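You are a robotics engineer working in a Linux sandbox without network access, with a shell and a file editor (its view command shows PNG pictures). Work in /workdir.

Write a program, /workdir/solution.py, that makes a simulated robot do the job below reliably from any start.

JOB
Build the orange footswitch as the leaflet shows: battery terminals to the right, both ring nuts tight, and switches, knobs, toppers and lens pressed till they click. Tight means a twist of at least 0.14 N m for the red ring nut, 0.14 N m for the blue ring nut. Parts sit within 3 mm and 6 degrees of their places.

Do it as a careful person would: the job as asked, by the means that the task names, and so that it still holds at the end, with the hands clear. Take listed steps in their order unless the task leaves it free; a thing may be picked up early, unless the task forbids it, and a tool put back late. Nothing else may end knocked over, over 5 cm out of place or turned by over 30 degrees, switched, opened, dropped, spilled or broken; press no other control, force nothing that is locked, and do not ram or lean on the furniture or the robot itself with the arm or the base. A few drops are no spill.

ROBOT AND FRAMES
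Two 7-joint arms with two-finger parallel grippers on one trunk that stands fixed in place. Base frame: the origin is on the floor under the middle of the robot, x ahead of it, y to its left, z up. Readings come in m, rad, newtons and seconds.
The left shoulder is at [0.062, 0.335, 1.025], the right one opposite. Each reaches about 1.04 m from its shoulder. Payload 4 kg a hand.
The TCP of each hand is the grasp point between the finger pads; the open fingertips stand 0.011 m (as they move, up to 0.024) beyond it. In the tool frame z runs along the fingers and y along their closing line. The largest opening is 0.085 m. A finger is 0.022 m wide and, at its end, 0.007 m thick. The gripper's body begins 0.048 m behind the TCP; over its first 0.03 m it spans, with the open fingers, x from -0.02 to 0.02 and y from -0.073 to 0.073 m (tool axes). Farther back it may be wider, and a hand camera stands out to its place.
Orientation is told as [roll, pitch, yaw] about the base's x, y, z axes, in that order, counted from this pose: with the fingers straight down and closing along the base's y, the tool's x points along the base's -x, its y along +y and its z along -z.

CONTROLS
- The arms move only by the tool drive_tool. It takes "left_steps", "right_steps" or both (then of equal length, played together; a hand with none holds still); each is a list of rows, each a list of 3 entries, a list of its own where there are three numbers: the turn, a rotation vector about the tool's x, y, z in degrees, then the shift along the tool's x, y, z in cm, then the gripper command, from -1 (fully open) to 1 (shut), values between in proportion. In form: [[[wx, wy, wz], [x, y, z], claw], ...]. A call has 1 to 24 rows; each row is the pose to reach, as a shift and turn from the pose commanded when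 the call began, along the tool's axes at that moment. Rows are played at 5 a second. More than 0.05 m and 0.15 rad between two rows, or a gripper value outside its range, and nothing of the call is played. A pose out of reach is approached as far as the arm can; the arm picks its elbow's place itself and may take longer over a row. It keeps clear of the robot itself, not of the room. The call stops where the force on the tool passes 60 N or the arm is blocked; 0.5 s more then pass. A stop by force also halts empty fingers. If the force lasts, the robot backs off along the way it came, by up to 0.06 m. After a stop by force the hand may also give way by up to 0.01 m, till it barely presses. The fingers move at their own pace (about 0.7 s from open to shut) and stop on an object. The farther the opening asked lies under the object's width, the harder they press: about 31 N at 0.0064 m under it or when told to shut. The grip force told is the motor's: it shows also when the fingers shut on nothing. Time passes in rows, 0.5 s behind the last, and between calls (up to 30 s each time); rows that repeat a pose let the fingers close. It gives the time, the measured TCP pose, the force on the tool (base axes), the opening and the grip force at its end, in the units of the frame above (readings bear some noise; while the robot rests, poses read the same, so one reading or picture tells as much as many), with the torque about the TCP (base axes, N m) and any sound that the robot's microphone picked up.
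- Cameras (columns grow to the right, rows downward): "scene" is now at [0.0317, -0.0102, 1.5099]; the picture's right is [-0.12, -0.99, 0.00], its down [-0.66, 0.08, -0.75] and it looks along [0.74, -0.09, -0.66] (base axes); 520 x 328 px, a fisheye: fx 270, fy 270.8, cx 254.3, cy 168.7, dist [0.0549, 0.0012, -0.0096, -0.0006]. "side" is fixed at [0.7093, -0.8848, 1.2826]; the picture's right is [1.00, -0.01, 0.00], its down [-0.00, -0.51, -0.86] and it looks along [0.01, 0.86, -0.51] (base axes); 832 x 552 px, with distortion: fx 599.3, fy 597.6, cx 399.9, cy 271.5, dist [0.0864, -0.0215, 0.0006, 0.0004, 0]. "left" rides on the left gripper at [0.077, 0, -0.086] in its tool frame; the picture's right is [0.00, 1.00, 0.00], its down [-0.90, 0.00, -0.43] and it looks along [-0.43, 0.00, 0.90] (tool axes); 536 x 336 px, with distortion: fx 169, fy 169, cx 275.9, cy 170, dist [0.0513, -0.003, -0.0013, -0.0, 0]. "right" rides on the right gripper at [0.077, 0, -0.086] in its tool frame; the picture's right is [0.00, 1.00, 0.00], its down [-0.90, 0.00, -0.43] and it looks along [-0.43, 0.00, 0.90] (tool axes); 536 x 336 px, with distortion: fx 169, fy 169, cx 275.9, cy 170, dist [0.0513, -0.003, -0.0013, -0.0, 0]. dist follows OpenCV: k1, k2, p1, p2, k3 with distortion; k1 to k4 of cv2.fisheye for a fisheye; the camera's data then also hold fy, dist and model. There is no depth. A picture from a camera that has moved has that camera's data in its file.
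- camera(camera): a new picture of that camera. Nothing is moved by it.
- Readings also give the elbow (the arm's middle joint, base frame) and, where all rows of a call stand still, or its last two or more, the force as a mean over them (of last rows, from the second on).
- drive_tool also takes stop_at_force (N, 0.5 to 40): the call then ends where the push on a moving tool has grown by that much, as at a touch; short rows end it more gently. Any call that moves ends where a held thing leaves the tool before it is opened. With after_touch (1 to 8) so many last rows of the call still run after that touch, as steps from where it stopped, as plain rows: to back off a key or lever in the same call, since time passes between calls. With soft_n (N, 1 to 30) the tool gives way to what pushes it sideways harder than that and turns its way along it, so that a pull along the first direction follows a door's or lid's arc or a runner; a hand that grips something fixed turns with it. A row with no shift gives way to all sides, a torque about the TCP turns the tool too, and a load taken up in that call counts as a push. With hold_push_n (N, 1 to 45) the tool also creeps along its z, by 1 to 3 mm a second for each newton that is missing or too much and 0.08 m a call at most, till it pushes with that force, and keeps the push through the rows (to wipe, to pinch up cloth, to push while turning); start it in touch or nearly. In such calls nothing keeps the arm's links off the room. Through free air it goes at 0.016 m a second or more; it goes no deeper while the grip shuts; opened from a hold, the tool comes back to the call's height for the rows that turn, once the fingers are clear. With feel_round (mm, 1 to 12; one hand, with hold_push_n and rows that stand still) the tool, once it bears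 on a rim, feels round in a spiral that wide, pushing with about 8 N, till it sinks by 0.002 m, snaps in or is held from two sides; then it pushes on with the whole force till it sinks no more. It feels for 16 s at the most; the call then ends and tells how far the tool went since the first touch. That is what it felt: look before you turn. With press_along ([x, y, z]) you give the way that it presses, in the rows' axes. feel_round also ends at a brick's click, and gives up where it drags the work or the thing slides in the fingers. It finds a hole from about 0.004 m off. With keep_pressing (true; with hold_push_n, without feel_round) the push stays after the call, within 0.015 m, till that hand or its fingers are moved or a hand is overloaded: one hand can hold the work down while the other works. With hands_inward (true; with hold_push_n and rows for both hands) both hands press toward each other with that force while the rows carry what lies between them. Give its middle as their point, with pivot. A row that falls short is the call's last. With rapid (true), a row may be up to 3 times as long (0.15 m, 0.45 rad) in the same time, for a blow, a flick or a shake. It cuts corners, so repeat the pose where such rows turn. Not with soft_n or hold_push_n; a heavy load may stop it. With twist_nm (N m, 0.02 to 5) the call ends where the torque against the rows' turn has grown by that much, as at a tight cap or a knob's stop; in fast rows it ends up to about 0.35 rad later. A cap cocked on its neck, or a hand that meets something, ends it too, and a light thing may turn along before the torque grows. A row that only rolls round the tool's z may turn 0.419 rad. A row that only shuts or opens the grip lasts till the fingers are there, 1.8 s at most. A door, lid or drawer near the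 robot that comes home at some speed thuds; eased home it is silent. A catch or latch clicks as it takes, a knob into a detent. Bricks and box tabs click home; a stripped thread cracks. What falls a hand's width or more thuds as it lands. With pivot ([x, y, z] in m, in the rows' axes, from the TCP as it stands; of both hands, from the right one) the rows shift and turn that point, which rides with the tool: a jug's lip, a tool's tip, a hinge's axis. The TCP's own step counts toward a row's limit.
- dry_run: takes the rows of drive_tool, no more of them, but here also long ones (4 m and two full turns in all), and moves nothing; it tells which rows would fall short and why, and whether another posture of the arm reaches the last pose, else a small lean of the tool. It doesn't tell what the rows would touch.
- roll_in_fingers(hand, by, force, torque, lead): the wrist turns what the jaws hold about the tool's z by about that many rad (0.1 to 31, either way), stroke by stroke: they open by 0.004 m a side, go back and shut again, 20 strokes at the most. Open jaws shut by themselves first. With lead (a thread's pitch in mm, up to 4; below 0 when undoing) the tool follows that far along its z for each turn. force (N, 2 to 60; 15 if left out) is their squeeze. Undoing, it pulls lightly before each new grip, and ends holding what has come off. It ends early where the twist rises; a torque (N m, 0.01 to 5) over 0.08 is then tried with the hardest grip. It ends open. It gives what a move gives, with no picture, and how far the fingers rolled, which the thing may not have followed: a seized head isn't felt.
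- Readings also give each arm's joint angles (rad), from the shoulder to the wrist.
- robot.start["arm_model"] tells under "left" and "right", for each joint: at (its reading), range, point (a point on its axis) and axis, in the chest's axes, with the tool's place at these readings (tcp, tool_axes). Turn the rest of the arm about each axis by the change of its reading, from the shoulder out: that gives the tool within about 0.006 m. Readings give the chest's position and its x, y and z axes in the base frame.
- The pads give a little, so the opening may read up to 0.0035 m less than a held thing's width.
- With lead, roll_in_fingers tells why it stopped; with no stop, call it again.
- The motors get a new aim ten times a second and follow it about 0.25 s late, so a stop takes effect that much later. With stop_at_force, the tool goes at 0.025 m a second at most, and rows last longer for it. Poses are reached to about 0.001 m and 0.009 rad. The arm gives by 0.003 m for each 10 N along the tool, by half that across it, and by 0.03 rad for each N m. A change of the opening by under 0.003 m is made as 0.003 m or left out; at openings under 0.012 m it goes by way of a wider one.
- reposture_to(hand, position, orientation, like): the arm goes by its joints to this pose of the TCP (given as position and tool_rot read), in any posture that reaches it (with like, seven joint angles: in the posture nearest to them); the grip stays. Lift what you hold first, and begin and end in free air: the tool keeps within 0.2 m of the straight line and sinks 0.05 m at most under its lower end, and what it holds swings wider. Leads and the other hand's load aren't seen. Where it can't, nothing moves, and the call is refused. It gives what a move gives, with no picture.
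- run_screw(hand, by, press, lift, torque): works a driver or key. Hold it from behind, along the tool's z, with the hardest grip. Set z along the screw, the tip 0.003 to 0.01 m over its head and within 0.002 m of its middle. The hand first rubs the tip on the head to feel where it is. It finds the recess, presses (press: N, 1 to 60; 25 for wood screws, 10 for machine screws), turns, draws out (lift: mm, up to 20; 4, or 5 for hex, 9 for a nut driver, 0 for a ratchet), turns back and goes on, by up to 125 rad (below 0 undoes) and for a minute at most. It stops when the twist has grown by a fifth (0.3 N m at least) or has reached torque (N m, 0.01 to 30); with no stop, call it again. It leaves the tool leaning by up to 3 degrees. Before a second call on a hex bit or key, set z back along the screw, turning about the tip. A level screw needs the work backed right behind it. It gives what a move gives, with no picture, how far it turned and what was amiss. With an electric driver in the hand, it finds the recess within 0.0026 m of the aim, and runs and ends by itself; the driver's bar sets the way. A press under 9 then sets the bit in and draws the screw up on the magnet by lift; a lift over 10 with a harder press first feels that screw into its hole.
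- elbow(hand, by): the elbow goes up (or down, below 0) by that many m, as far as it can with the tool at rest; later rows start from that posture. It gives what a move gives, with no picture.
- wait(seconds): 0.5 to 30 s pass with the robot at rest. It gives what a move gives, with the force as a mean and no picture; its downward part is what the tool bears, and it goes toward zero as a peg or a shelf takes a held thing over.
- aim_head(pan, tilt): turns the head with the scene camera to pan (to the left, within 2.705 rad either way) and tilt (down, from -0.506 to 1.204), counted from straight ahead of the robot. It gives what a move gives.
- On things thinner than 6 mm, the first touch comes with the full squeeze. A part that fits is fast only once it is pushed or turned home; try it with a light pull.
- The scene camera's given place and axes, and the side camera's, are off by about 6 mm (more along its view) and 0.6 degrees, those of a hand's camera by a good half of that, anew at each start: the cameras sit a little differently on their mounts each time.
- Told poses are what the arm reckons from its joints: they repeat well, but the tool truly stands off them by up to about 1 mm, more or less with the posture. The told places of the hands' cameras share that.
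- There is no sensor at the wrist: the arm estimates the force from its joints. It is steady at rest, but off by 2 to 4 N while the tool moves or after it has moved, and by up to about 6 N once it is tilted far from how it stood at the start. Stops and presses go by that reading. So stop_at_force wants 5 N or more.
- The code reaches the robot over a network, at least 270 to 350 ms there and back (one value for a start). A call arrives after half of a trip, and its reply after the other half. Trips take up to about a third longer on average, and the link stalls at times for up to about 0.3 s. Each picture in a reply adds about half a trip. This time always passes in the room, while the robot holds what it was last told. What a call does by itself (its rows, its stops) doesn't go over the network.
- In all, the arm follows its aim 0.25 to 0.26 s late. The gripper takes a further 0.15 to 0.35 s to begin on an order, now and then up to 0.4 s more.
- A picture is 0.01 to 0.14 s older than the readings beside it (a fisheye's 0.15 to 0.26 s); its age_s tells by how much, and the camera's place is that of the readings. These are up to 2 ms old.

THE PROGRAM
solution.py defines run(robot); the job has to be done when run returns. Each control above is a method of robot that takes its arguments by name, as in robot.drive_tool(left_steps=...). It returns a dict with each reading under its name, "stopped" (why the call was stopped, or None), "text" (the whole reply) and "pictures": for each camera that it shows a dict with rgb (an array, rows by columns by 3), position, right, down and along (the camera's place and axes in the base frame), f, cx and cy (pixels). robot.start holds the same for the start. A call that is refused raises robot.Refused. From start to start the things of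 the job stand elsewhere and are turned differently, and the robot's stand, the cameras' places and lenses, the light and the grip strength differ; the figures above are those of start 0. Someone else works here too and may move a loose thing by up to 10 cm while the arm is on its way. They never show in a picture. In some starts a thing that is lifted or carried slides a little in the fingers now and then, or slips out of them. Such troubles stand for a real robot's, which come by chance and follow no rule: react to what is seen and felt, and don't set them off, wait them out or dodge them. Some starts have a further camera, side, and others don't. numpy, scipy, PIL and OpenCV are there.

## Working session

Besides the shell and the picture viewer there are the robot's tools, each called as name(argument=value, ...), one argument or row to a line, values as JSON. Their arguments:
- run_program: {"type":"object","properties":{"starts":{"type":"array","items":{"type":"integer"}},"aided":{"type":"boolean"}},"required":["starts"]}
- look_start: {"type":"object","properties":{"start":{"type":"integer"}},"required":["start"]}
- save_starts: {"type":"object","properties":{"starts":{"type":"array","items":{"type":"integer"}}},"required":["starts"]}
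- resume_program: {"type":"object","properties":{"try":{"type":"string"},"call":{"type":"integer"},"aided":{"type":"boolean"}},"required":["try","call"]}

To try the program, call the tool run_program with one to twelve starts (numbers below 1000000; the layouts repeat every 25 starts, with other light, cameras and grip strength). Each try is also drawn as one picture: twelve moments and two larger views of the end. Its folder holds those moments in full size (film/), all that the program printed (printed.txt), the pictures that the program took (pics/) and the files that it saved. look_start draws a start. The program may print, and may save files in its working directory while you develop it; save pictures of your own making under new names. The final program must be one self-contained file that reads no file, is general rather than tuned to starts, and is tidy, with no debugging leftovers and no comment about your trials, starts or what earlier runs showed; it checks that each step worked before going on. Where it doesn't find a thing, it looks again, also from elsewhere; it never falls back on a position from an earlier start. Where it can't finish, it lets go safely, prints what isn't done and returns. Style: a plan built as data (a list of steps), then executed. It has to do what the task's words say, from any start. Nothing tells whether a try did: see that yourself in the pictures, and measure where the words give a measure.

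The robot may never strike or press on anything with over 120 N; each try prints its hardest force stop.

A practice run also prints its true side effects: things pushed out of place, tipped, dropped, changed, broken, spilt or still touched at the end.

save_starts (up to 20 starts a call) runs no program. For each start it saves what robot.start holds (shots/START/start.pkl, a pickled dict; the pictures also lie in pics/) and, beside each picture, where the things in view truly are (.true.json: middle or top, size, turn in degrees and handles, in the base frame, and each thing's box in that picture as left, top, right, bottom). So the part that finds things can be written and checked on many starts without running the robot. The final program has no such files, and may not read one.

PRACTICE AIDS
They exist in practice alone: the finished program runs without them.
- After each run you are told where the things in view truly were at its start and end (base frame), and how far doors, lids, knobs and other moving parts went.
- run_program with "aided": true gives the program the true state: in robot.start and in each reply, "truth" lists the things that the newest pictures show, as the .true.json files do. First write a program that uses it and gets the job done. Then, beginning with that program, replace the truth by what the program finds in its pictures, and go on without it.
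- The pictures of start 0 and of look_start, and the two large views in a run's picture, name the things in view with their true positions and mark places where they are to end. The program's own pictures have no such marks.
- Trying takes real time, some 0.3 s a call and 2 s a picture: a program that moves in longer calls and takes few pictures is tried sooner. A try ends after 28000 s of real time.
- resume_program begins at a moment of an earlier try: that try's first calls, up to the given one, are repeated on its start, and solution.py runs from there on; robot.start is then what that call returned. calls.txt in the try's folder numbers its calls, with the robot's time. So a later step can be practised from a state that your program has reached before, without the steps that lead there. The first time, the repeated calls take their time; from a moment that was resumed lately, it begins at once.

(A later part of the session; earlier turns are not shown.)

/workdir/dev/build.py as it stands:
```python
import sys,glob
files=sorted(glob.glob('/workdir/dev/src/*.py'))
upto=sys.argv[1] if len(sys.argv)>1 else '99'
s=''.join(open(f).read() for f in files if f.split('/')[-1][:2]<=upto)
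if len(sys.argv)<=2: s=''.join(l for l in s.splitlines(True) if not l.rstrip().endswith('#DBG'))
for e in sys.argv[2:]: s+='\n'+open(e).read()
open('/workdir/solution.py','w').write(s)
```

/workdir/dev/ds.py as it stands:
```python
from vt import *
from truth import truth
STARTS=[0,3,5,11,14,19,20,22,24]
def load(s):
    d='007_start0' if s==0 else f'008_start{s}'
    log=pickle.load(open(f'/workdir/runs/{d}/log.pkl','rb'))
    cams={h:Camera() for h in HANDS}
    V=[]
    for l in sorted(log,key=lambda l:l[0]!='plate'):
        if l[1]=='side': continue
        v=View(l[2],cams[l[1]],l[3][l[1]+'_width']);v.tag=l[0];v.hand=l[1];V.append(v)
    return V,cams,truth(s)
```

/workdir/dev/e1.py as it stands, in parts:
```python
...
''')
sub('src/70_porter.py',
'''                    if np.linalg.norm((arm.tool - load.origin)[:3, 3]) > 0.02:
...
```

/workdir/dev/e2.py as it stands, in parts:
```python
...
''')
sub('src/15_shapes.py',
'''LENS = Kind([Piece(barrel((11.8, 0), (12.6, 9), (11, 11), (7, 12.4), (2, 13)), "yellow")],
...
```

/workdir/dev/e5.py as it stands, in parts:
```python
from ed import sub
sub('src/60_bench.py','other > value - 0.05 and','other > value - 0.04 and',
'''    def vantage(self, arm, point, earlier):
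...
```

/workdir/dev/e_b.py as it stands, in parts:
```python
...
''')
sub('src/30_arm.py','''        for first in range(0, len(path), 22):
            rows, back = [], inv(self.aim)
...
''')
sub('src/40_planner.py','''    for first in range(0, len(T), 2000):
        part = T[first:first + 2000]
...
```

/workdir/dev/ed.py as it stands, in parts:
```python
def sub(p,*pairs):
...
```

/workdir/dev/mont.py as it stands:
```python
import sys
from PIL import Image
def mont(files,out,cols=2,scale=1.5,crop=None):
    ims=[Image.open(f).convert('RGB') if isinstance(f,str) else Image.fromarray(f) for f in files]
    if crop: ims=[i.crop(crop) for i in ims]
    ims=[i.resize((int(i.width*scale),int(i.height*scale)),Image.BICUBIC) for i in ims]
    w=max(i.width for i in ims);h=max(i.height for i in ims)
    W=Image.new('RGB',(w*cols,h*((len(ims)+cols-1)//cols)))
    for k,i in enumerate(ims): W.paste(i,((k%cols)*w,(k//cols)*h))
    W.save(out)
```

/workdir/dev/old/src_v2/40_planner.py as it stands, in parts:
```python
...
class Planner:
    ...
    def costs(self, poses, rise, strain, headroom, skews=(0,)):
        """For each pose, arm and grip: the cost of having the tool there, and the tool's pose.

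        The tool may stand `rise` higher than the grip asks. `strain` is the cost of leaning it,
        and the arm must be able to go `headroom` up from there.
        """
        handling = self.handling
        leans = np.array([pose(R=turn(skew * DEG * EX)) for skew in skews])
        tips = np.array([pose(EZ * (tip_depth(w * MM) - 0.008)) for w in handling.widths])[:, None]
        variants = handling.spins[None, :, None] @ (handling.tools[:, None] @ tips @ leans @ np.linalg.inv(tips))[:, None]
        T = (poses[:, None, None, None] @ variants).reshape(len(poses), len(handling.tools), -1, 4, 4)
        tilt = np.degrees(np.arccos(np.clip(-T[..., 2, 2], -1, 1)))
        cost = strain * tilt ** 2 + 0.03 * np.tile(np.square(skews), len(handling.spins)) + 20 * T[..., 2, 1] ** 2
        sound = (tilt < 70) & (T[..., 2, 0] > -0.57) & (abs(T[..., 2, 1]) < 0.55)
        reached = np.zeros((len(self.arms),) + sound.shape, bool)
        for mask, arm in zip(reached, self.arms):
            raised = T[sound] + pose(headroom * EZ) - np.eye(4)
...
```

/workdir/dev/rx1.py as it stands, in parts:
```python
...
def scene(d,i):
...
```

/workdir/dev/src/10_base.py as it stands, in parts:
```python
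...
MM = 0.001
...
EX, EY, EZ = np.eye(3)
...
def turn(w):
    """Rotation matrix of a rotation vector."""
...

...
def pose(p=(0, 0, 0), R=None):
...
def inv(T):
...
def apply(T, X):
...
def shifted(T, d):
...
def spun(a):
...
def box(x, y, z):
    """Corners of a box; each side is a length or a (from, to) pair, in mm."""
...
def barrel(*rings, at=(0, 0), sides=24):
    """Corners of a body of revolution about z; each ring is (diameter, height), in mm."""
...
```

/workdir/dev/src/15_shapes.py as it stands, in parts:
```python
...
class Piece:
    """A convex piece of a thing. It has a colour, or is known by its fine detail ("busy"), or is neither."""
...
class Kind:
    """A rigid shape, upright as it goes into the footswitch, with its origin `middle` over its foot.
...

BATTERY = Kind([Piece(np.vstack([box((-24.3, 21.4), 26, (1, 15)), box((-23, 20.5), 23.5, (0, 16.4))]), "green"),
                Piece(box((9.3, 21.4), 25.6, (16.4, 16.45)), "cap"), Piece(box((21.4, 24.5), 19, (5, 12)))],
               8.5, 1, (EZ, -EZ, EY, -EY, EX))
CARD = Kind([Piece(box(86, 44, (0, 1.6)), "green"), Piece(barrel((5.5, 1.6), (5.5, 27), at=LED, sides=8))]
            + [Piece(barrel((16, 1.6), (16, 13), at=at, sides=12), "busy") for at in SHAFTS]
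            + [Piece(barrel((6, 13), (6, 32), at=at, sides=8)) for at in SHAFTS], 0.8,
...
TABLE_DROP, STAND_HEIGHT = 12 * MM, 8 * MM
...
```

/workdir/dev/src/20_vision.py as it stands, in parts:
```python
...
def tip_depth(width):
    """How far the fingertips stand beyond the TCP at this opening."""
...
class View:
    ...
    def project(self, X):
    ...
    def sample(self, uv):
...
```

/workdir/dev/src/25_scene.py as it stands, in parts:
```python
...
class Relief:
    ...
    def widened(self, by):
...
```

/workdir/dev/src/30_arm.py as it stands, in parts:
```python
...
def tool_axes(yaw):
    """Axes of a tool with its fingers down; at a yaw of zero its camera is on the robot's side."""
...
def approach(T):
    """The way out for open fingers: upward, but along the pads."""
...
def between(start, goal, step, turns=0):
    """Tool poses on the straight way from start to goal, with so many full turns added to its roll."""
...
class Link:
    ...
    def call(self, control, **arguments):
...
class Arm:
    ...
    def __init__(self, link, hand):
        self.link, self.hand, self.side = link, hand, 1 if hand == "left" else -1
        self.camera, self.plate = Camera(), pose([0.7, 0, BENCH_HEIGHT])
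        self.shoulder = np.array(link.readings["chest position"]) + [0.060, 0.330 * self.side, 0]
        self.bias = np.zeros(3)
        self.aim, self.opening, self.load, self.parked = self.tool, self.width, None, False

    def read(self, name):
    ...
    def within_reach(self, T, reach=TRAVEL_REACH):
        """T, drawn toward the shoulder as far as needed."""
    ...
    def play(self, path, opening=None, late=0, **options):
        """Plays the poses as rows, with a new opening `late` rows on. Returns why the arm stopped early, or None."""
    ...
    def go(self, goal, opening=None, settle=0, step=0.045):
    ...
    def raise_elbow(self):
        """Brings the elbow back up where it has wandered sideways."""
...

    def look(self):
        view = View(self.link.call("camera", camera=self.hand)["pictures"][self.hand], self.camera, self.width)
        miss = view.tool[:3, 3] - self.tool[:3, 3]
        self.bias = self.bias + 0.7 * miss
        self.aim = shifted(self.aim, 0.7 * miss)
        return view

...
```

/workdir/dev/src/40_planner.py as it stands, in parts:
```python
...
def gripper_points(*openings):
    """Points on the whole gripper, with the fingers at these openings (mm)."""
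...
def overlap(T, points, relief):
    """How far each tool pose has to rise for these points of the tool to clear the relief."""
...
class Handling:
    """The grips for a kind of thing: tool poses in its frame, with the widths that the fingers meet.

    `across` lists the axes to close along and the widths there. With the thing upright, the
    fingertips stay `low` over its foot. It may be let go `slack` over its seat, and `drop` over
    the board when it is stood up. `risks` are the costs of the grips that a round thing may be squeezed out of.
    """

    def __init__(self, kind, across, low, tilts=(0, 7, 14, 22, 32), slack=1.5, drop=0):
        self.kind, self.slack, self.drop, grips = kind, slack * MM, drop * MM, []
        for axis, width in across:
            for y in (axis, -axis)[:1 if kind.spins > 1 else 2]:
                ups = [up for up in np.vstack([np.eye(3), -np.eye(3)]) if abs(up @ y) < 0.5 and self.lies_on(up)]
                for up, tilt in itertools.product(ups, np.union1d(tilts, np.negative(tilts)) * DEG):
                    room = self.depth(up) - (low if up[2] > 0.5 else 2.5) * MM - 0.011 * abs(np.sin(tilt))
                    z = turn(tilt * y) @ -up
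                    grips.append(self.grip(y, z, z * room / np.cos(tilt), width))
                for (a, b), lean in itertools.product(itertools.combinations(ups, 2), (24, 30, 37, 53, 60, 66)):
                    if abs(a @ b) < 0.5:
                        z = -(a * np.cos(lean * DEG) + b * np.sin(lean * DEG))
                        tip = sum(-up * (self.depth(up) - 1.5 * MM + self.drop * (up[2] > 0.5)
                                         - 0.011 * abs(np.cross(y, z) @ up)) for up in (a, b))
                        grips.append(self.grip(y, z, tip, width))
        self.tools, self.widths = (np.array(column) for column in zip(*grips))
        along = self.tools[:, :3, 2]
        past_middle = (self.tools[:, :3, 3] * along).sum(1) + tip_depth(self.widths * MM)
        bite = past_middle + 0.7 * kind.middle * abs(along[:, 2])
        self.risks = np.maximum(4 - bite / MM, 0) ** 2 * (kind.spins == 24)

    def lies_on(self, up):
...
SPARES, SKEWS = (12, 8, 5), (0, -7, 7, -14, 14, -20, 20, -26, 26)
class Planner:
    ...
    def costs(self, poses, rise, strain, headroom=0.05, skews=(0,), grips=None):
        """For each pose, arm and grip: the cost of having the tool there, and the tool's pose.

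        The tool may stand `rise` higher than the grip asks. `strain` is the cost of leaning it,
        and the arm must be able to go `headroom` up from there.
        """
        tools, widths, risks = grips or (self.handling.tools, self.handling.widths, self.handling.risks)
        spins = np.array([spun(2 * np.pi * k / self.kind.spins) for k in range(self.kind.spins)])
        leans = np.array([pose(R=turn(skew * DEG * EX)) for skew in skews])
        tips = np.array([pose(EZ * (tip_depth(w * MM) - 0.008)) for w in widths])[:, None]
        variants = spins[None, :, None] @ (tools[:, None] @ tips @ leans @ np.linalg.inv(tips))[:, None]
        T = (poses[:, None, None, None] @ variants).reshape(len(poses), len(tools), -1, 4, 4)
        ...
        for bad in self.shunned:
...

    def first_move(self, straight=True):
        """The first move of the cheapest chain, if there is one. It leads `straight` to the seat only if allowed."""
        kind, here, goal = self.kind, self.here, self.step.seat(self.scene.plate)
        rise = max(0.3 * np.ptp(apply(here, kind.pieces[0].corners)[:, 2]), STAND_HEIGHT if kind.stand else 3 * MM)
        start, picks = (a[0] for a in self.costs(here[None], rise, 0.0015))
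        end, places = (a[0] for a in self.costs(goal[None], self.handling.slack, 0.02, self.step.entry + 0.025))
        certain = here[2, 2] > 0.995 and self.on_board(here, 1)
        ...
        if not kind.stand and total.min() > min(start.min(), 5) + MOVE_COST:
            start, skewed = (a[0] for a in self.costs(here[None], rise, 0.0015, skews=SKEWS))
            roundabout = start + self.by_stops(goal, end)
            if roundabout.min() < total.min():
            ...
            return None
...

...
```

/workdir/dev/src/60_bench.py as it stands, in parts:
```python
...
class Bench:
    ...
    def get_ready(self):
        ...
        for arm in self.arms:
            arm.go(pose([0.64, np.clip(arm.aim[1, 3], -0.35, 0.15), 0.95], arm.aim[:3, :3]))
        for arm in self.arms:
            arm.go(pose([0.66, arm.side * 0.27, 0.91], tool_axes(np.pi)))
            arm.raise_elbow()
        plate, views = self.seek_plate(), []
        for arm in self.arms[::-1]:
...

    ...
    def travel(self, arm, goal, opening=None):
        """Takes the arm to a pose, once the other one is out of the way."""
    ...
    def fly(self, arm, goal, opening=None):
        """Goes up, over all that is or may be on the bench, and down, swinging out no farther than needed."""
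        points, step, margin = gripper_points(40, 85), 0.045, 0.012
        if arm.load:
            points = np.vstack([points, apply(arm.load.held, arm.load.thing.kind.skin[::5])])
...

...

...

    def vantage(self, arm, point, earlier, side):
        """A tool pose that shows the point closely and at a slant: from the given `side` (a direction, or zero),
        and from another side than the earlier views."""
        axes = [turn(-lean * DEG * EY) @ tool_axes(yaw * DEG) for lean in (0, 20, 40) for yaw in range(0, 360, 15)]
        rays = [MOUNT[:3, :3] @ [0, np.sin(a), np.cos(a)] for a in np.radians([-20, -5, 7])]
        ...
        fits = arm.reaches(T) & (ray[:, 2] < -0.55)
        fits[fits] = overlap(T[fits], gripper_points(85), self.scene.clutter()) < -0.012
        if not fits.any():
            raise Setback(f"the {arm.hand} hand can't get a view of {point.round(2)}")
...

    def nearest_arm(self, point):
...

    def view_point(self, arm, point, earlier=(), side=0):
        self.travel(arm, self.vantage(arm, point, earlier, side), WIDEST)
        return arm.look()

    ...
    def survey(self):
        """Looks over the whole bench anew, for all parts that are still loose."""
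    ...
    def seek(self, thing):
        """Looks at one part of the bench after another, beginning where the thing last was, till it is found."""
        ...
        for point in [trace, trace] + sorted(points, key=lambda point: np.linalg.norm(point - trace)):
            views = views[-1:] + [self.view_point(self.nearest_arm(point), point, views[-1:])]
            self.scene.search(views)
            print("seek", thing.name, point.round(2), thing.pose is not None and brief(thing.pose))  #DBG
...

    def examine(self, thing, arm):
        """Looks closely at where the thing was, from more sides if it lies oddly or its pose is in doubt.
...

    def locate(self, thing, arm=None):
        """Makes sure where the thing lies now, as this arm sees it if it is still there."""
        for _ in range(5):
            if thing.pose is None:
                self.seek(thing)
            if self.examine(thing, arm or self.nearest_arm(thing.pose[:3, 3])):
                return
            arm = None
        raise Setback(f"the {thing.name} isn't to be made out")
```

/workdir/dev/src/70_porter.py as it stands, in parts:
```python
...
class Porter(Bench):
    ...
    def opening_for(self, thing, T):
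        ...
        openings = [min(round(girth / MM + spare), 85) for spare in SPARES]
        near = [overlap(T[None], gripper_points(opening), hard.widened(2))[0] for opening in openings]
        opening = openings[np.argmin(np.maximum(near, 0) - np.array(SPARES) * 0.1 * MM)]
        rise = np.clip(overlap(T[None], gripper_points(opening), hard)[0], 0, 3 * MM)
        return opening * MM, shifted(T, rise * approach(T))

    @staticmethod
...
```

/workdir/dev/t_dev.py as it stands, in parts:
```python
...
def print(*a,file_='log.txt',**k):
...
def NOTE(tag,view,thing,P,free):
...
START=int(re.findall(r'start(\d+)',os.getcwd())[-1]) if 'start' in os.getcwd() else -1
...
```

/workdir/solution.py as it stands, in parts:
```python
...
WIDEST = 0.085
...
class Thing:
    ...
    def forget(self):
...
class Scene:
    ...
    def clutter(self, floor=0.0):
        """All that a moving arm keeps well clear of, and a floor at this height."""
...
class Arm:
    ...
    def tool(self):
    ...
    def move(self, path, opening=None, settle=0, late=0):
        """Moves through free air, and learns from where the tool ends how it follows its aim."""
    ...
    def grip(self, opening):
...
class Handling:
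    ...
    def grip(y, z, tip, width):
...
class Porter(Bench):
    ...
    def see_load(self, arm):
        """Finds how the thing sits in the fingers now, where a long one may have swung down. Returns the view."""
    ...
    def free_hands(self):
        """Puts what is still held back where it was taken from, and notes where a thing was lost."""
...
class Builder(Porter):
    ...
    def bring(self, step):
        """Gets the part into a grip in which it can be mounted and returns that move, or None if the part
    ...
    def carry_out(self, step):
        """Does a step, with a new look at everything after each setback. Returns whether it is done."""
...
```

```bash
cd /workdir/dev; cp -r src old/src_v6; cat ed.py; cat > e_e.py <<'E'
from ed import sub
p='src/15_shapes.py'
sub(p,'''BATTERY = Kind([Piece(np.vstack([box((-24.3, 21.4), 26, (1, 15)), box((-23, 20.5), 23.5, (0, 16.4))]), "green"),
                Piece(box((9.3, 21.4), 25.6, (16.4, 16.45)), "cap"), Piece(box((21.4, 24.5), 19, (5, 12)))],
               8.5, 1, (EZ, -EZ, EY, -EY, EX))
''','''BATTERY = Kind([Piece(np.vstack([box((-24.3, 21.4), 26, (1, 15)), box((-23, 20.5), 23.5, (0, 16.4))]), "green"),
                Piece(box((9.3, 21.4), 25.6, (16.4, 16.45)), "cap"), Piece(box((9.3, 21.4), 23.5, (-0.05, 0)), "cap"),
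                Piece(box((21.4, 24.5), 19, (5, 12)))], 8.5, 1, (EZ, EY, -EY, EX))
WIDE_TERMINAL = barrel((7, 22), at=(6.35, 0))[:, [2, 0, 1]]
''')
p='src/60_bench.py'
sub(p,'''    def locate(self, thing, arm=None):
        """Makes sure where the thing lies now, as this arm sees it if it is still there."""
        for _ in range(5):
            if thing.pose is None:
                self.seek(thing)
            if self.examine(thing, arm or self.nearest_arm(thing.pose[:3, 3])):
                return
            arm = None
''','''    def find_top(self, battery, arm):
        """Tells the battery's top from its bottom, which looks the same, by where its wide terminal is."""
        view = self.view_point(arm, apply(battery.pose, WIDE_TERMINAL[0] * EX), side=battery.pose[:3, 0])

        def greenness(P):
            red, green, blue = view.sample(view.project(apply(P, WIDE_TERMINAL))[None])[0].T
            return np.mean((green - red) / (red + green + blue + 0.1))

        print("top", greenness(battery.pose), greenness(battery.pose @ pose(R=turn(np.pi * EX)))); NOTE("term", view, battery, battery.pose, view.free)  #DBG
        battery.pose = min(battery.pose, battery.pose @ pose(R=turn(np.pi * EX)), key=greenness)

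    def locate(self, thing, arm=None):
        """Makes sure where the thing lies now, as this arm sees it if it is still there."""
        for _ in range(5):
            if thing.pose is None:
                self.seek(thing)
            arm = arm or self.nearest_arm(thing.pose[:3, 3])
            if self.examine(thing, arm):
                if thing.kind is BATTERY and thing.pose[2, 2] < 0.7:
                    self.find_top(thing, arm)
                return
            arm = None
''')
sub(p,'''            arm.go(pose([0.64, np.clip(arm.aim[1, 3], -0.35, 0.15), 0.95], arm.aim[:3, :3]))
        for arm in self.arms:
            arm.go(pose([0.66, arm.side * 0.27, 0.91], tool_axes(np.pi)))
            arm.raise_elbow()
''','''            arm.go(pose([0.64, np.clip(arm.aim[1, 3], -0.35, 0.15), 0.95], arm.unrolled(0.2)[:3, :3]))
        for arm in self.arms:
            arm.go(pose([0.66, arm.side * 0.27, 0.91], tool_axes(np.pi)))
            arm.raise_elbow()
            arm.note_home()
''')
sub(p,'''        points, step, margin = gripper_points(40, 85), 0.045, 0.012
''','''        arm.unwind()
        points, step, margin = gripper_points(40, 85), 0.045, 0.012
''')
p='src/30_arm.py'
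sub(p,'''        self.aim, self.opening, self.load, self.parked = self.tool, self.width, None, False
''','''        self.aim, self.opening, self.load, self.parked, self.home = self.tool, self.width, None, False, None
''')
sub(p,'''    def look(self):
''','''    def unrolled(self, by):
        """The aim, rolled toward the middle of the last joint's range."""
        return self.aim @ spun(by * np.sign(self.roll))

    def note_home(self):
        """Notes the present posture, with the tool a little higher, as one to come back to."""
        self.home = {"position": (self.read("position") + 0.09 * EZ).tolist(),
                     "orientation": list(self.read("tool_rot")), "like": list(self.read("joint angles"))}

    def unwind(self):
        """Goes home by the joints if the wrist has turned over or run against its end."""
        if abs(self.roll) > 3.03 or self.read("joint angles")[5] < 0:
            print("unwind", self.read("joint angles"))  #DBG
            high = shifted(self.unrolled(0.6), (self.home["position"][2] - self.aim[2, 3]) * EZ)
            self.play(between(self.aim, self.within_reach(high), 0.03))
            self.link.call("reposture_to", hand=self.hand, **self.home)
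            self.aim = self.tool

    def look(self):
''')
p='src/70_porter.py'
sub(p,'''        near = [overlap(T[None], gripper_points(opening), hard.widened(2))[0] for opening in openings]
        opening = openings[np.argmin(np.maximum(near, 0) - np.array(SPARES) * 0.1 * MM)]
        rise = np.clip(overlap(T[None], gripper_points(opening), hard)[0], 0, 3 * MM)
        return opening * MM, shifted(T, rise * approach(T))
''','''        rises, near = (np.maximum([overlap(T[None], gripper_points(opening), relief)[0] for opening in openings], 0)
                       for relief in (hard, hard.widened(2)))
        n = np.argmin(near + 2 * rises - np.array(SPARES) * 0.1 * MM)
        return openings[n] * MM, shifted(T, min(rises[n], 3 * MM) * approach(T))
''')
p='src/40_planner.py'
sub(p,'''    the board when it is stood up. `risks` are the costs of the grips that a round thing may be squeezed out of.
''','''    the board when it is stood up.
''')
sub(p,'''        along = self.tools[:, :3, 2]
        past_middle = (self.tools[:, :3, 3] * along).sum(1) + tip_depth(self.widths * MM)
        bite = past_middle + 0.7 * kind.middle * abs(along[:, 2])
        self.risks = np.maximum(4 - bite / MM, 0) ** 2 * (kind.spins == 24)
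''','''
    def risks(self, tools):
        """The cost of each grip, with the tool in these poses, if a round thing may be squeezed out of it."""
        along = tools[..., :3, 2]
        past_middle = (tools[..., :3, 3] * along).sum(-1) + tip_depth(self.widths * MM)
        bite = past_middle + 0.7 * self.kind.middle * abs(along[..., 2])
        return np.maximum(4 - bite / MM, 0) ** 2 * (self.kind.spins == 24)
''')
sub(p,'''        tools, widths, risks = grips or (self.handling.tools, self.handling.widths, self.handling.risks)
''','''        handling = self.handling
        tools, widths, risks = grips or (handling.tools, handling.widths, handling.risks(handling.tools))
''')
sub(p,'''    def first_move(self, straight=True):
''','''    def picks(self, skews=(0,)):
        """For each arm and grip: the cost of taking the thing where it lies, and the tool's pose."""
        kind, here = self.kind, self.here
        rise = max(0.3 * np.ptp(apply(here, kind.pieces[0].corners)[:, 2]), STAND_HEIGHT if kind.stand else 3 * MM)
        cost, tools = (a[0] for a in self.costs(here[None], rise, 0.0015, skews=skews))
        return cost + self.handling.risks(inv(here) @ tools), tools

    def first_move(self, straight=True):
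''')
sub(p,'''        rise = max(0.3 * np.ptp(apply(here, kind.pieces[0].corners)[:, 2]), STAND_HEIGHT if kind.stand else 3 * MM)
        start, picks = (a[0] for a in self.costs(here[None], rise, 0.0015))
''','''        start, picks = self.picks()
''')
sub(p,'''            start, skewed = (a[0] for a in self.costs(here[None], rise, 0.0015, skews=SKEWS))
''','''            start, skewed = self.picks(SKEWS)
''')
E
python3 e_e.py; cat pl1.py; cat reg.py; cat mk.sh; sed -n 80,140p t_dev.py
```

```text
def sub(p,*pairs):
    p='/workdir/dev/'+p;s=open(p).read()
    for a,b in zip(pairs[::2],pairs[1::2]):
        assert s.count(a)==1,(p,a,s.count(a)); s=s.replace(a,b)
    open(p,'w').write(s)
from ds import *
import vt
class FL: pass
def fake_arms(py):
    rd={'chest position':[0,0,1.025]}
    for h in HANDS: rd.update({h+'_position':np.zeros(3),h+'_tool_rot':[0,0,0],h+'_width':.085,h+'_joint angles':[0]*7})
    L=FL();L.readings=rd
    A=[Arm(L,h) for h in HANDS]
    for a in A: a.plate=pose([.696,py,.757])
    return A
NAMES={'battery':'green battery','card':'circuit card','cover':'orange cover','washer':'nylon washer','knob':'fluted knob','lens':'yellow lens'}
def tname(p): return NAMES.get(p) or p.replace('switch','stomp switch').replace('topper','switch topper')
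def scene_of(s,plan,rng):
    T=truth(s);py=[t for t in T if t['name']=='circuit card'][0]['centre'][1]-0.21
    sc=Scene(pose([.696,py,.757],turn(-np.pi/2*EZ)),[st.thing for st in plan]);used=[]
    for t in sc.things:
        q=[q for q in T if q['name']==tname(t.name) and not any(q is u for u in used)][0];used.append(q);k=t.kind
        yaw=q['yaw']*DEG;t.mounted=False
        if q['tilt']<45: R=turn(yaw*EZ)
        elif 'battery' in t.name: R=turn(yaw*EZ)@turn(np.pi/2*EX)
        elif q['tilt']>170: R=turn(np.pi*EX)
        else: R=turn((yaw+rng.integers(4)*np.pi/2)*EZ)@turn(np.pi/2*EY)
        c=np.array([k.corners.min(0),k.corners.max(0)]).mean(0);t.pose=pose(np.array(q['centre'])-R@c,R)
        if k.stand: sc.note_stand(t)
        else: t.pose=sc.ground.rest(k,t.pose)
    sc.cloth=sc.cloth.plus([box((600,830),(py*1e3+450,py*1e3+700),(0,810)),box((560,850),(py*1e3-750,py*1e3-445),(0,785))])
    return sc,py
def desc(T): 
    e=Rotation.from_matrix(T[:3,:3]@FINGERS_DOWN).as_euler('ZYX',degrees=True).round().astype(int);return f'({T[0,3]:.2f},{T[1,3]:.2f}) {e[0]%360}/{e[1]}/{e[2]}'
def one(s):
    plan=make_plan();sc,py=scene_of(s,plan,np.random.default_rng(s));A=fake_arms(py);t0=time.time();out=[]
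    for st,t in zip(plan,sc.things):
        o=[]
        for n in range(5):
            try:
                p=Planner(sc,A,st,[]);m=p.first_move()
                if m is None: raise Setback()
                pl=m.place
                if pl is None:
                    m.arm.load=Load(t,inv(m.pick)@t.pose,m.width*MM,m.pick);m.arm.link.readings[m.arm.hand+'_width']=m.width*MM
                    P,pl=p.stop_for(m.arm);t.pose=P
            except Setback as e: o.append('NO WAY');break
            o.append(f'{m.arm.hand[0]} {desc(m.pick)}>{desc(pl)}' if 'v' in sys.argv else m.arm.hand[0])
            if m.place is not None: break
        t.pose=st.seat(sc.plate);t.mounted=True
        if 'v' in sys.argv: out.append('\n  '+t.name+' '+' | '.join(o)) if len(o)>1 or 'NO WAY' in o else 0
        elif len(o)>1 or 'NO WAY' in o: out.append(t.name.replace(' ','_')+':'+''.join(o))
    return ' '.join([str(s),str(round(time.time()-t0))+'s']+out)
if __name__=='__main__':
  import multiprocessing as mp
  print(len(gripper_points(20,30)))
  with mp.Pool(2) as P:
    for o in P.imap(one,[int(a) for a in sys.argv[1:] if a.isdigit()]): print(o)
# reg.py NAMEPART.. : re-fit all logged examinations, compare with the true tilt and place
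from rx1 import *
from multiprocessing import Pool
data=[x for x in pickle.load(open('alldata.pkl','rb')) if any(a in x['name'] for a in sys.argv[1:])]
def job(run):
    d='/workdir/runs/'+run;P=stream(d+'/views.pkl');out=[]
    for x in data:
        if x['run']!=run: continue
        sc,plan,s=scene(d,x['step']);t=sc.things[x['step']]
        if t.name!=x['name']: continue
        k=t.kind;mid=np.array([k.corners.min(0),k.corners.max(0)]).mean(0);true=apply(x['P'],mid)-x['err']*MM
        for q in sc.things:
            if q is not t and q.pose is not None and q.kind is k and np.linalg.norm(q.pose[:3,3]-true)<.012: q.pose=None
        t.pose,t.mounted=None,False;views=[getview(P[n]) for n in x['ns']];t0=time.process_time()
        (v,Q),*rv=sc.rank_poses(t,x['P'][:3,3]+[.0015,-.001,0],views,sc.support(t));x['margin']=v-max([0]+[a for a,W in rv if W is not None and Q is not None and k.apart(Q,W)>1])
        if Q is None: out.append((x,v,999,999,0));continue
        out.append((x,v,np.degrees(angle(Q[:3,2],EZ)),np.linalg.norm((apply(Q,mid)-true)[:2])/MM,time.process_time()-t0))
    return out
if __name__=='__main__':
    res=sum(Pool(2).map(job,sorted({x['run'] for x in data})),[]);bad=0
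    for x,v,tilt,e,_ in res:
        if abs(tilt-x['tilt'])>15 or e>3.5:
            bad+=1;print(x['run'],x['name'],x['ns'],'true',x['tilt'],'now',round(tilt),round(v,2),round(e,1),'margin',round(x['margin'],3),'was',round(np.degrees(angle(x['P'][:3,2],EZ))),x['line'].split('(')[0].split()[-1])
    for nm in sorted({r[0]['name'] for r in res}):
        for up in (1,0):
            m=np.array([r[0]['margin'] for r in res if r[0]['name']==nm and (r[0]['tilt']<20)==up])
            if len(m): print(nm,'upright' if up else 'other',len(m),'margin pct',np.percentile(m,[5,25,50]).round(3).tolist(),'contested',(m<.05).mean().round(2))
    print('bad',bad,'of',len(res),'mean score',np.mean([r[1] for r in res]).round(3),'p5',np.percentile([r[1] for r in res],5).round(2),'cpu',np.mean([r[4] for r in res]).round(2))
#!/bin/bash
# mk.sh UPTO [folder step]
cd /workdir/dev; python3 build.py 89 t_dev.py
if [ -n "$2" ]; then echo "RESUME=('$2',$3)" >> ../solution.py; python3 -c "import pickle;print('call',pickle.load(open('/workdir/runs/$2/state$3.pkl','rb'))['n'])"; else echo "RESUME=None" >> ../solution.py; fi
echo "UPTO=$1" >> ../solution.py; python3 -m pyflakes ../solution.py 2>/dev/null | head; python3 -c "import ast;ast.parse(open('/workdir/solution.py').read())"
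    if STEP[0] in DROPS:
        f=DROPS.pop(STEP[0]);arm=move.arm;P=shifted(arm.aim,f*(move.place-arm.aim)[:3,3]*[1,1,0]+0.025*EZ)
        self.fly(arm,P);load,arm.load=arm.load,None;arm.grip(min(arm.width+.02,.085));arm.play([arm.aim]*3);arm.go(shifted(arm.aim,.03*EZ));arm.grip(0);arm.load=load
        print('Setback injected at',brief(P,True))
    return _insert(self,step,move)
Builder.insert=insert
def run(robot):
    plan=make_plan();things=[s.thing for s in plan];R=Proxy(robot);first=0;t0=time.time()
    try:
        if RESUME:
            folder,first='/workdir/runs/'+RESUME[0],RESUME[1]
            d=pickle.load(open(f'{folder}/state{first}.pkl','rb'));R.start={**d['rd'],**robot.start};R.n=d['n']
            b=Builder(R,things);restore(b,folder,first)
        else:
            b=Builder(R,things)
            try: b.get_ready()
            except Setback as e: print('Setback',e)
        for i in range(first,UPTO):
            STEP[0]=i;save(b,i,R.n);print('=====',i,things[i].name,'call',R.n,'clock',b.link.readings.get('clock'),'real',round(time.time()-t0),'cpu',round(time.process_time()))
            if not b.carry_out(plan[i]): _out('FAILED at',i,things[i].name);break
            if hook(b,plan,i): break
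        else:
            save(b,UPTO,R.n);extra(b,plan);_out('done')
        b.withdraw();print('===== end call',R.n,'clock',b.link.readings.get('clock'),'real',round(time.time()-t0),'cpu',round(time.process_time()),'MB',__import__('resource').getrusage(0).ru_maxrss//1000)
        _out(*[l[:90] for l in open('log.txt') if l.startswith('Setback')][:6],sep='')
    except Exception:
        print(traceback.format_exc());_out(traceback.format_exc()[-400:])
```

```bash
cd /workdir/dev; cat vt.py | head -20; nproc; (time python3 pl1.py $(seq 0 24)) > p_new.txt 2>&1; mv src src_new; cp -r old/src_v6 src; python3 pl1.py $(seq 0 24) > p_old.txt 2>&1; rm -r src; mv src_new src; diff <(sed 's/ [0-9]*s//' p_old.txt) <(sed 's/ [0-9]*s//' p_new.txt)
```

```text
import pickle,numpy as np,glob,sys,time
for f in sorted(glob.glob('/workdir/dev/src/*.py')): exec(compile(open(f).read(),f,'exec'))
np.set_printoptions(precision=2,suppress=True,linewidth=200)
from mont import mont
def tile(s,size=200,reach=2,txt=None):
    w,zoom,labels=s.draw();lo=np.array([w[1].start,w[0].start]);hi=np.array([w[1].stop,w[0].stop])
    c=(lo+hi)/2;r=max(hi-lo)/2+3;lo=c-r;sc=size/(2*r)
    M=np.array([[sc,0,-lo[0]*sc],[0,sc,-lo[1]*sc]])
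    rgb=s.view.rgb*np.where(s.free,1,0.6)[...,None].astype(np.float32)
    im=(np.clip(cv2.warpAffine(rgb,M,(size,size),flags=cv2.INTER_CUBIC),0,1)**0.8*255).astype(np.uint8)
    for p in s.kind.pieces:
        if p.colour in('busy','recess',None): cv2.polylines(im,[cv2.convexHull(((s.pixels(p.corners)-lo)*sc).astype(np.int32))],True,(0,255,255),1)
    for col,P,uv,n in s.borders():
        for q in uv: cv2.circle(im,tuple(np.round((q-lo)*sc).astype(int).tolist()),1,(0,255,0),-1)
    for q in s.match(reach)[0][:,3:5]: cv2.circle(im,tuple(np.round((q-lo)*sc).astype(int).tolist()),0,(255,0,255),-1)
    if txt: cv2.putText(im,txt,(2,12),0,.4,(0,0,0),1)
    return im
def rect(v,o,a,b,ra,rb,sc=6,grid=10,gam=0.75):
    """picture on the plane o + a*s + b*t (mm ranges), b upward"""
    s=np.arange(ra[0],ra[1],1/sc);t=np.arange(rb[1],rb[0],-1/sc);S,T=np.meshgrid(s,t)
2
26a27,30
> 
> real	1m8.955s
> user	2m11.068s
> sys	0m1.449s
```

```bash
cd /workdir/runs/029_start9022; ls film; python3 - <<'E'
import json,glob,numpy as np
for f in sorted(glob.glob('pics/*.json')):
    j=json.load(open(f))
    if 'left' in f and 'position' in j:
        p=np.array(j['position']);A=np.array([j['right'],j['down'],j['along']]).T
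        L=np.arcsin(.4303);M=np.array([[0,1,0],[-np.cos(L),0,-np.sin(L)],[-np.sin(L),0,np.cos(L)]]).T
        R=A@M.T;t=p-R@[.077,0,-.0864]
        if t[1]>.33: print(f,t.round(3),R[:,2].round(2))
E
tail -5 printed.txt
```

```text
00_0s.png
01_57s.png
02_144s.png
03_229s.png
04_365s.png
05_564s.png
06_962s.png
07_1238s.png
08_1528s.png
09_1879s.png
10_2438s.png
11_2970s.png
pics/047_left.json [0.759 0.331 0.876] [ 0. -0. -1.]
pics/049_left.json [0.638 0.421 0.875] [ 0. -0. -1.]
pics/1012_left.json [0.642 0.415 0.875] [-0. -0. -1.]
pics/1152_left.json [0.642 0.415 0.876] [-0. -0. -1.]
pics/115_left.json [0.723 0.334 0.795] [ 0.  0. -1.]
pics/118_left.json [0.729 0.335 0.795] [ 0.01 -0.   -1.  ]
pics/120_left.json [0.725 0.33  0.814] [ 0.11  0.06 -0.99]
pics/1235_left.json [0.71  0.374 0.813] [ 0.35 -0.   -0.94]
pics/1241_left.json [0.545 0.421 0.813] [ 0.  0. -1.]
pics/1243_left.json [0.862 0.474 0.818] [ 0.34 -0.   -0.94]
pics/1253_left.json [0.642 0.415 0.875] [ 0. -0. -1.]
pics/1303_left.json [0.642 0.415 0.875] [ 0. -0. -1.]
pics/191_left.json [0.606 0.378 0.783] [-0.  0. -1.]
pics/197_left.json [0.576 0.365 0.795] [ 0.  0. -1.]
pics/200_left.json [0.599 0.364 0.806] [ 0.21  0.5  -0.84]
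pics/867_left.json [0.643 0.415 0.875] [ 0. -0. -1.]
pics/914_left.json [0.643 0.415 0.875] [ 0.  0. -1.]
pics/951_left.json [0.642 0.415 0.876] [ 0. -0. -1.]
Setback with the lens: no grip fits the lens where it lies
Setback with the lens: the lens isn't to be found
Setback with the lens: no grip fits the lens where it lies
Setback with the lens: no grip fits the lens where it lies
Not done: press the lens
```

View /workdir/runs/029_start9022/film.png

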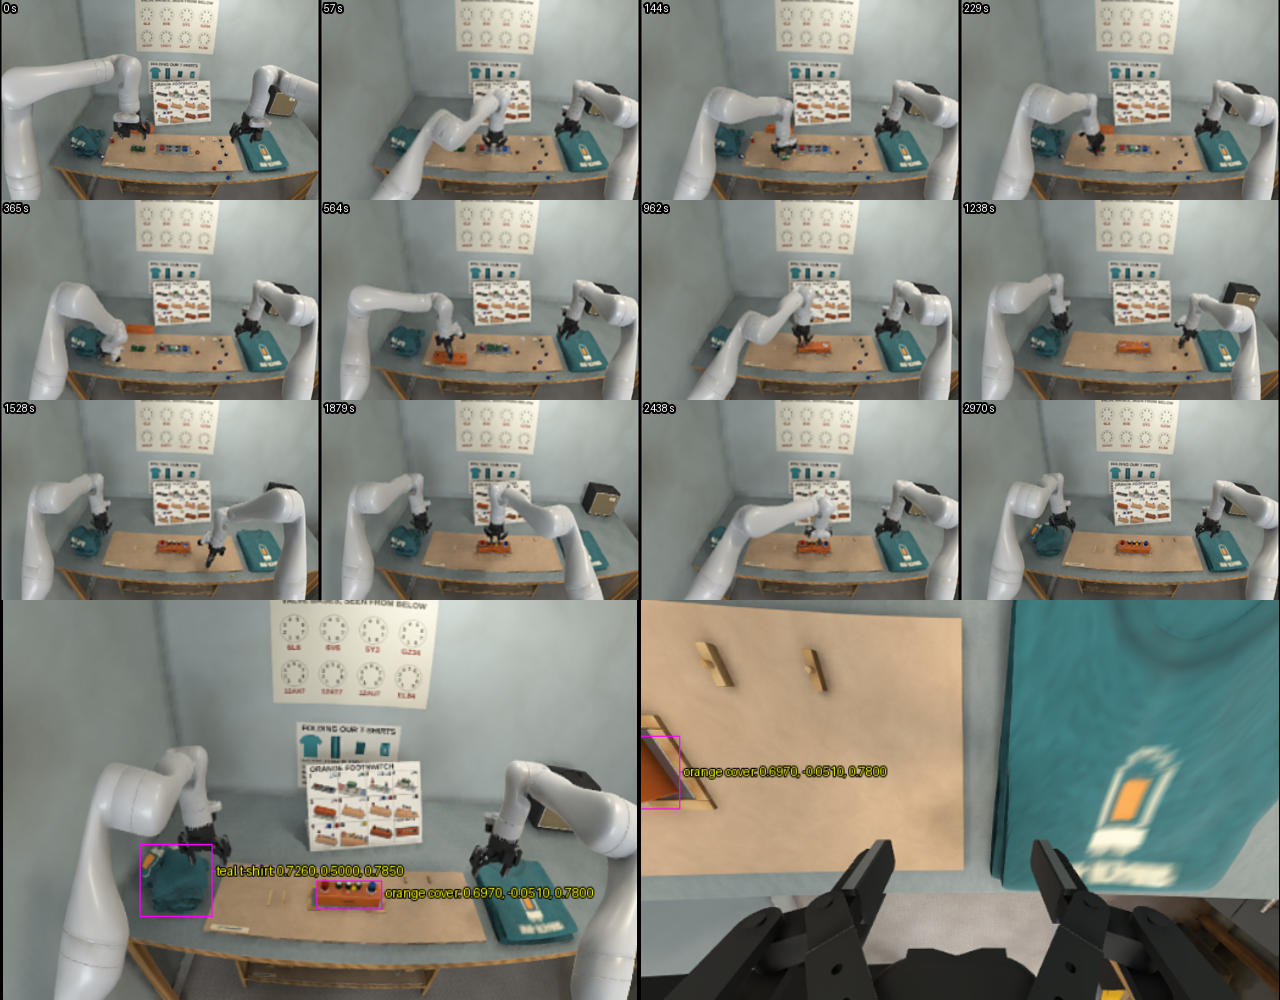

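```bash
cd /workdir/dev; cat > e_f.py <<'E'
from ed import sub
p='src/60_bench.py'
sub(p,'''    def vantage(self, arm, point, earlier, side):
        """A tool pose that shows the point closely and at a slant: from the given `side` (a direction, or zero),
        and from another side than the earlier views."""
''','''    def vantage(self, arm, point, earlier, side, floor):
        """A tool pose over the `floor` that shows the point closely and at a slant: from the given `side`
        (a direction, or zero), and from another side than the earlier views."""
''','''        fits[fits] = overlap(T[fits], gripper_points(85), self.scene.clutter()) < -0.012
''','''        fits[fits] = overlap(T[fits], gripper_points(85), self.scene.clutter(floor)) < -0.012
''','''    def view_point(self, arm, point, earlier=(), side=0):
        self.travel(arm, self.vantage(arm, point, earlier, side), WIDEST)
''','''    def view_point(self, arm, point, earlier=(), side=0, floor=0.0):
        self.travel(arm, self.vantage(arm, point, earlier, side, floor), WIDEST)
''','''            views = views[-1:] + [self.view_point(self.nearest_arm(point), point, views[-1:])]
''','''            floor = self.scene.level + 0.075 * (abs(point[1] - centre[1]) > 0.3)
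            views = views[-1:] + [self.view_point(self.nearest_arm(point), point, views[-1:], floor=floor)]
''')
E
python3 e_f.py
cat > x1.py <<'E'
def extra(b,plan):
    if START%25==20:
        b.carry_out(plan[0])
    elif START%25==3:
        t=plan[14].thing;t.forget();b.scene.search=lambda v:None
        try: b.seek(t)
        except Setback as e: print(e)
    else:
        step=plan[14];t=step.thing
        for k in range(3):
            try:
                b.shunned=[];move=b.bring(step);arm=move.arm
                b.travel(arm,pose([.6,b.scene.plate[1,3]-.2,.80+.015*k],turn((.5*k+.5)*EY*-1*(k<2 and .6 or .3))@arm.aim[:3,:3]))
                b.see_load(arm);print('BROUGHT',k)
                arm.load=None;t.trace=arm.tool[:3,3];arm.grip(.04);arm.rise(.02)
            except Setback as e:
                print('Setback',e);b.free_hands();b.survey()
E
python3 build.py 89 t_dev.py x1.py; printf "RESUME=None\nUPTO=0\n" >> ../solution.py; python3 -m pyflakes ../solution.py; (timeout 560 python3 reg.py battery | tail -12)
```

```text
028_start8020 battery [20, 19] true 180.0 now 0 0.77 1.3 margin 0.227 was 0 0.77
028_start8020 battery [21, 20, 19] true 180.0 now 0 0.82 1.2 margin 0.311 was 0 0.82
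028_start8020 battery [25, 26] true 180.0 now 0 0.92 1.6 margin 0.306 was 0 0.92
battery upright 111 margin pct [0.219, 0.269, 0.286] contested 0.0
battery other 11 margin pct [0.002, 0.004, 0.007] contested 0.55
bad 3 of 122 mean score 0.894 p5 0.76 cpu 0.42
python3.13: No module named pyflakes
```

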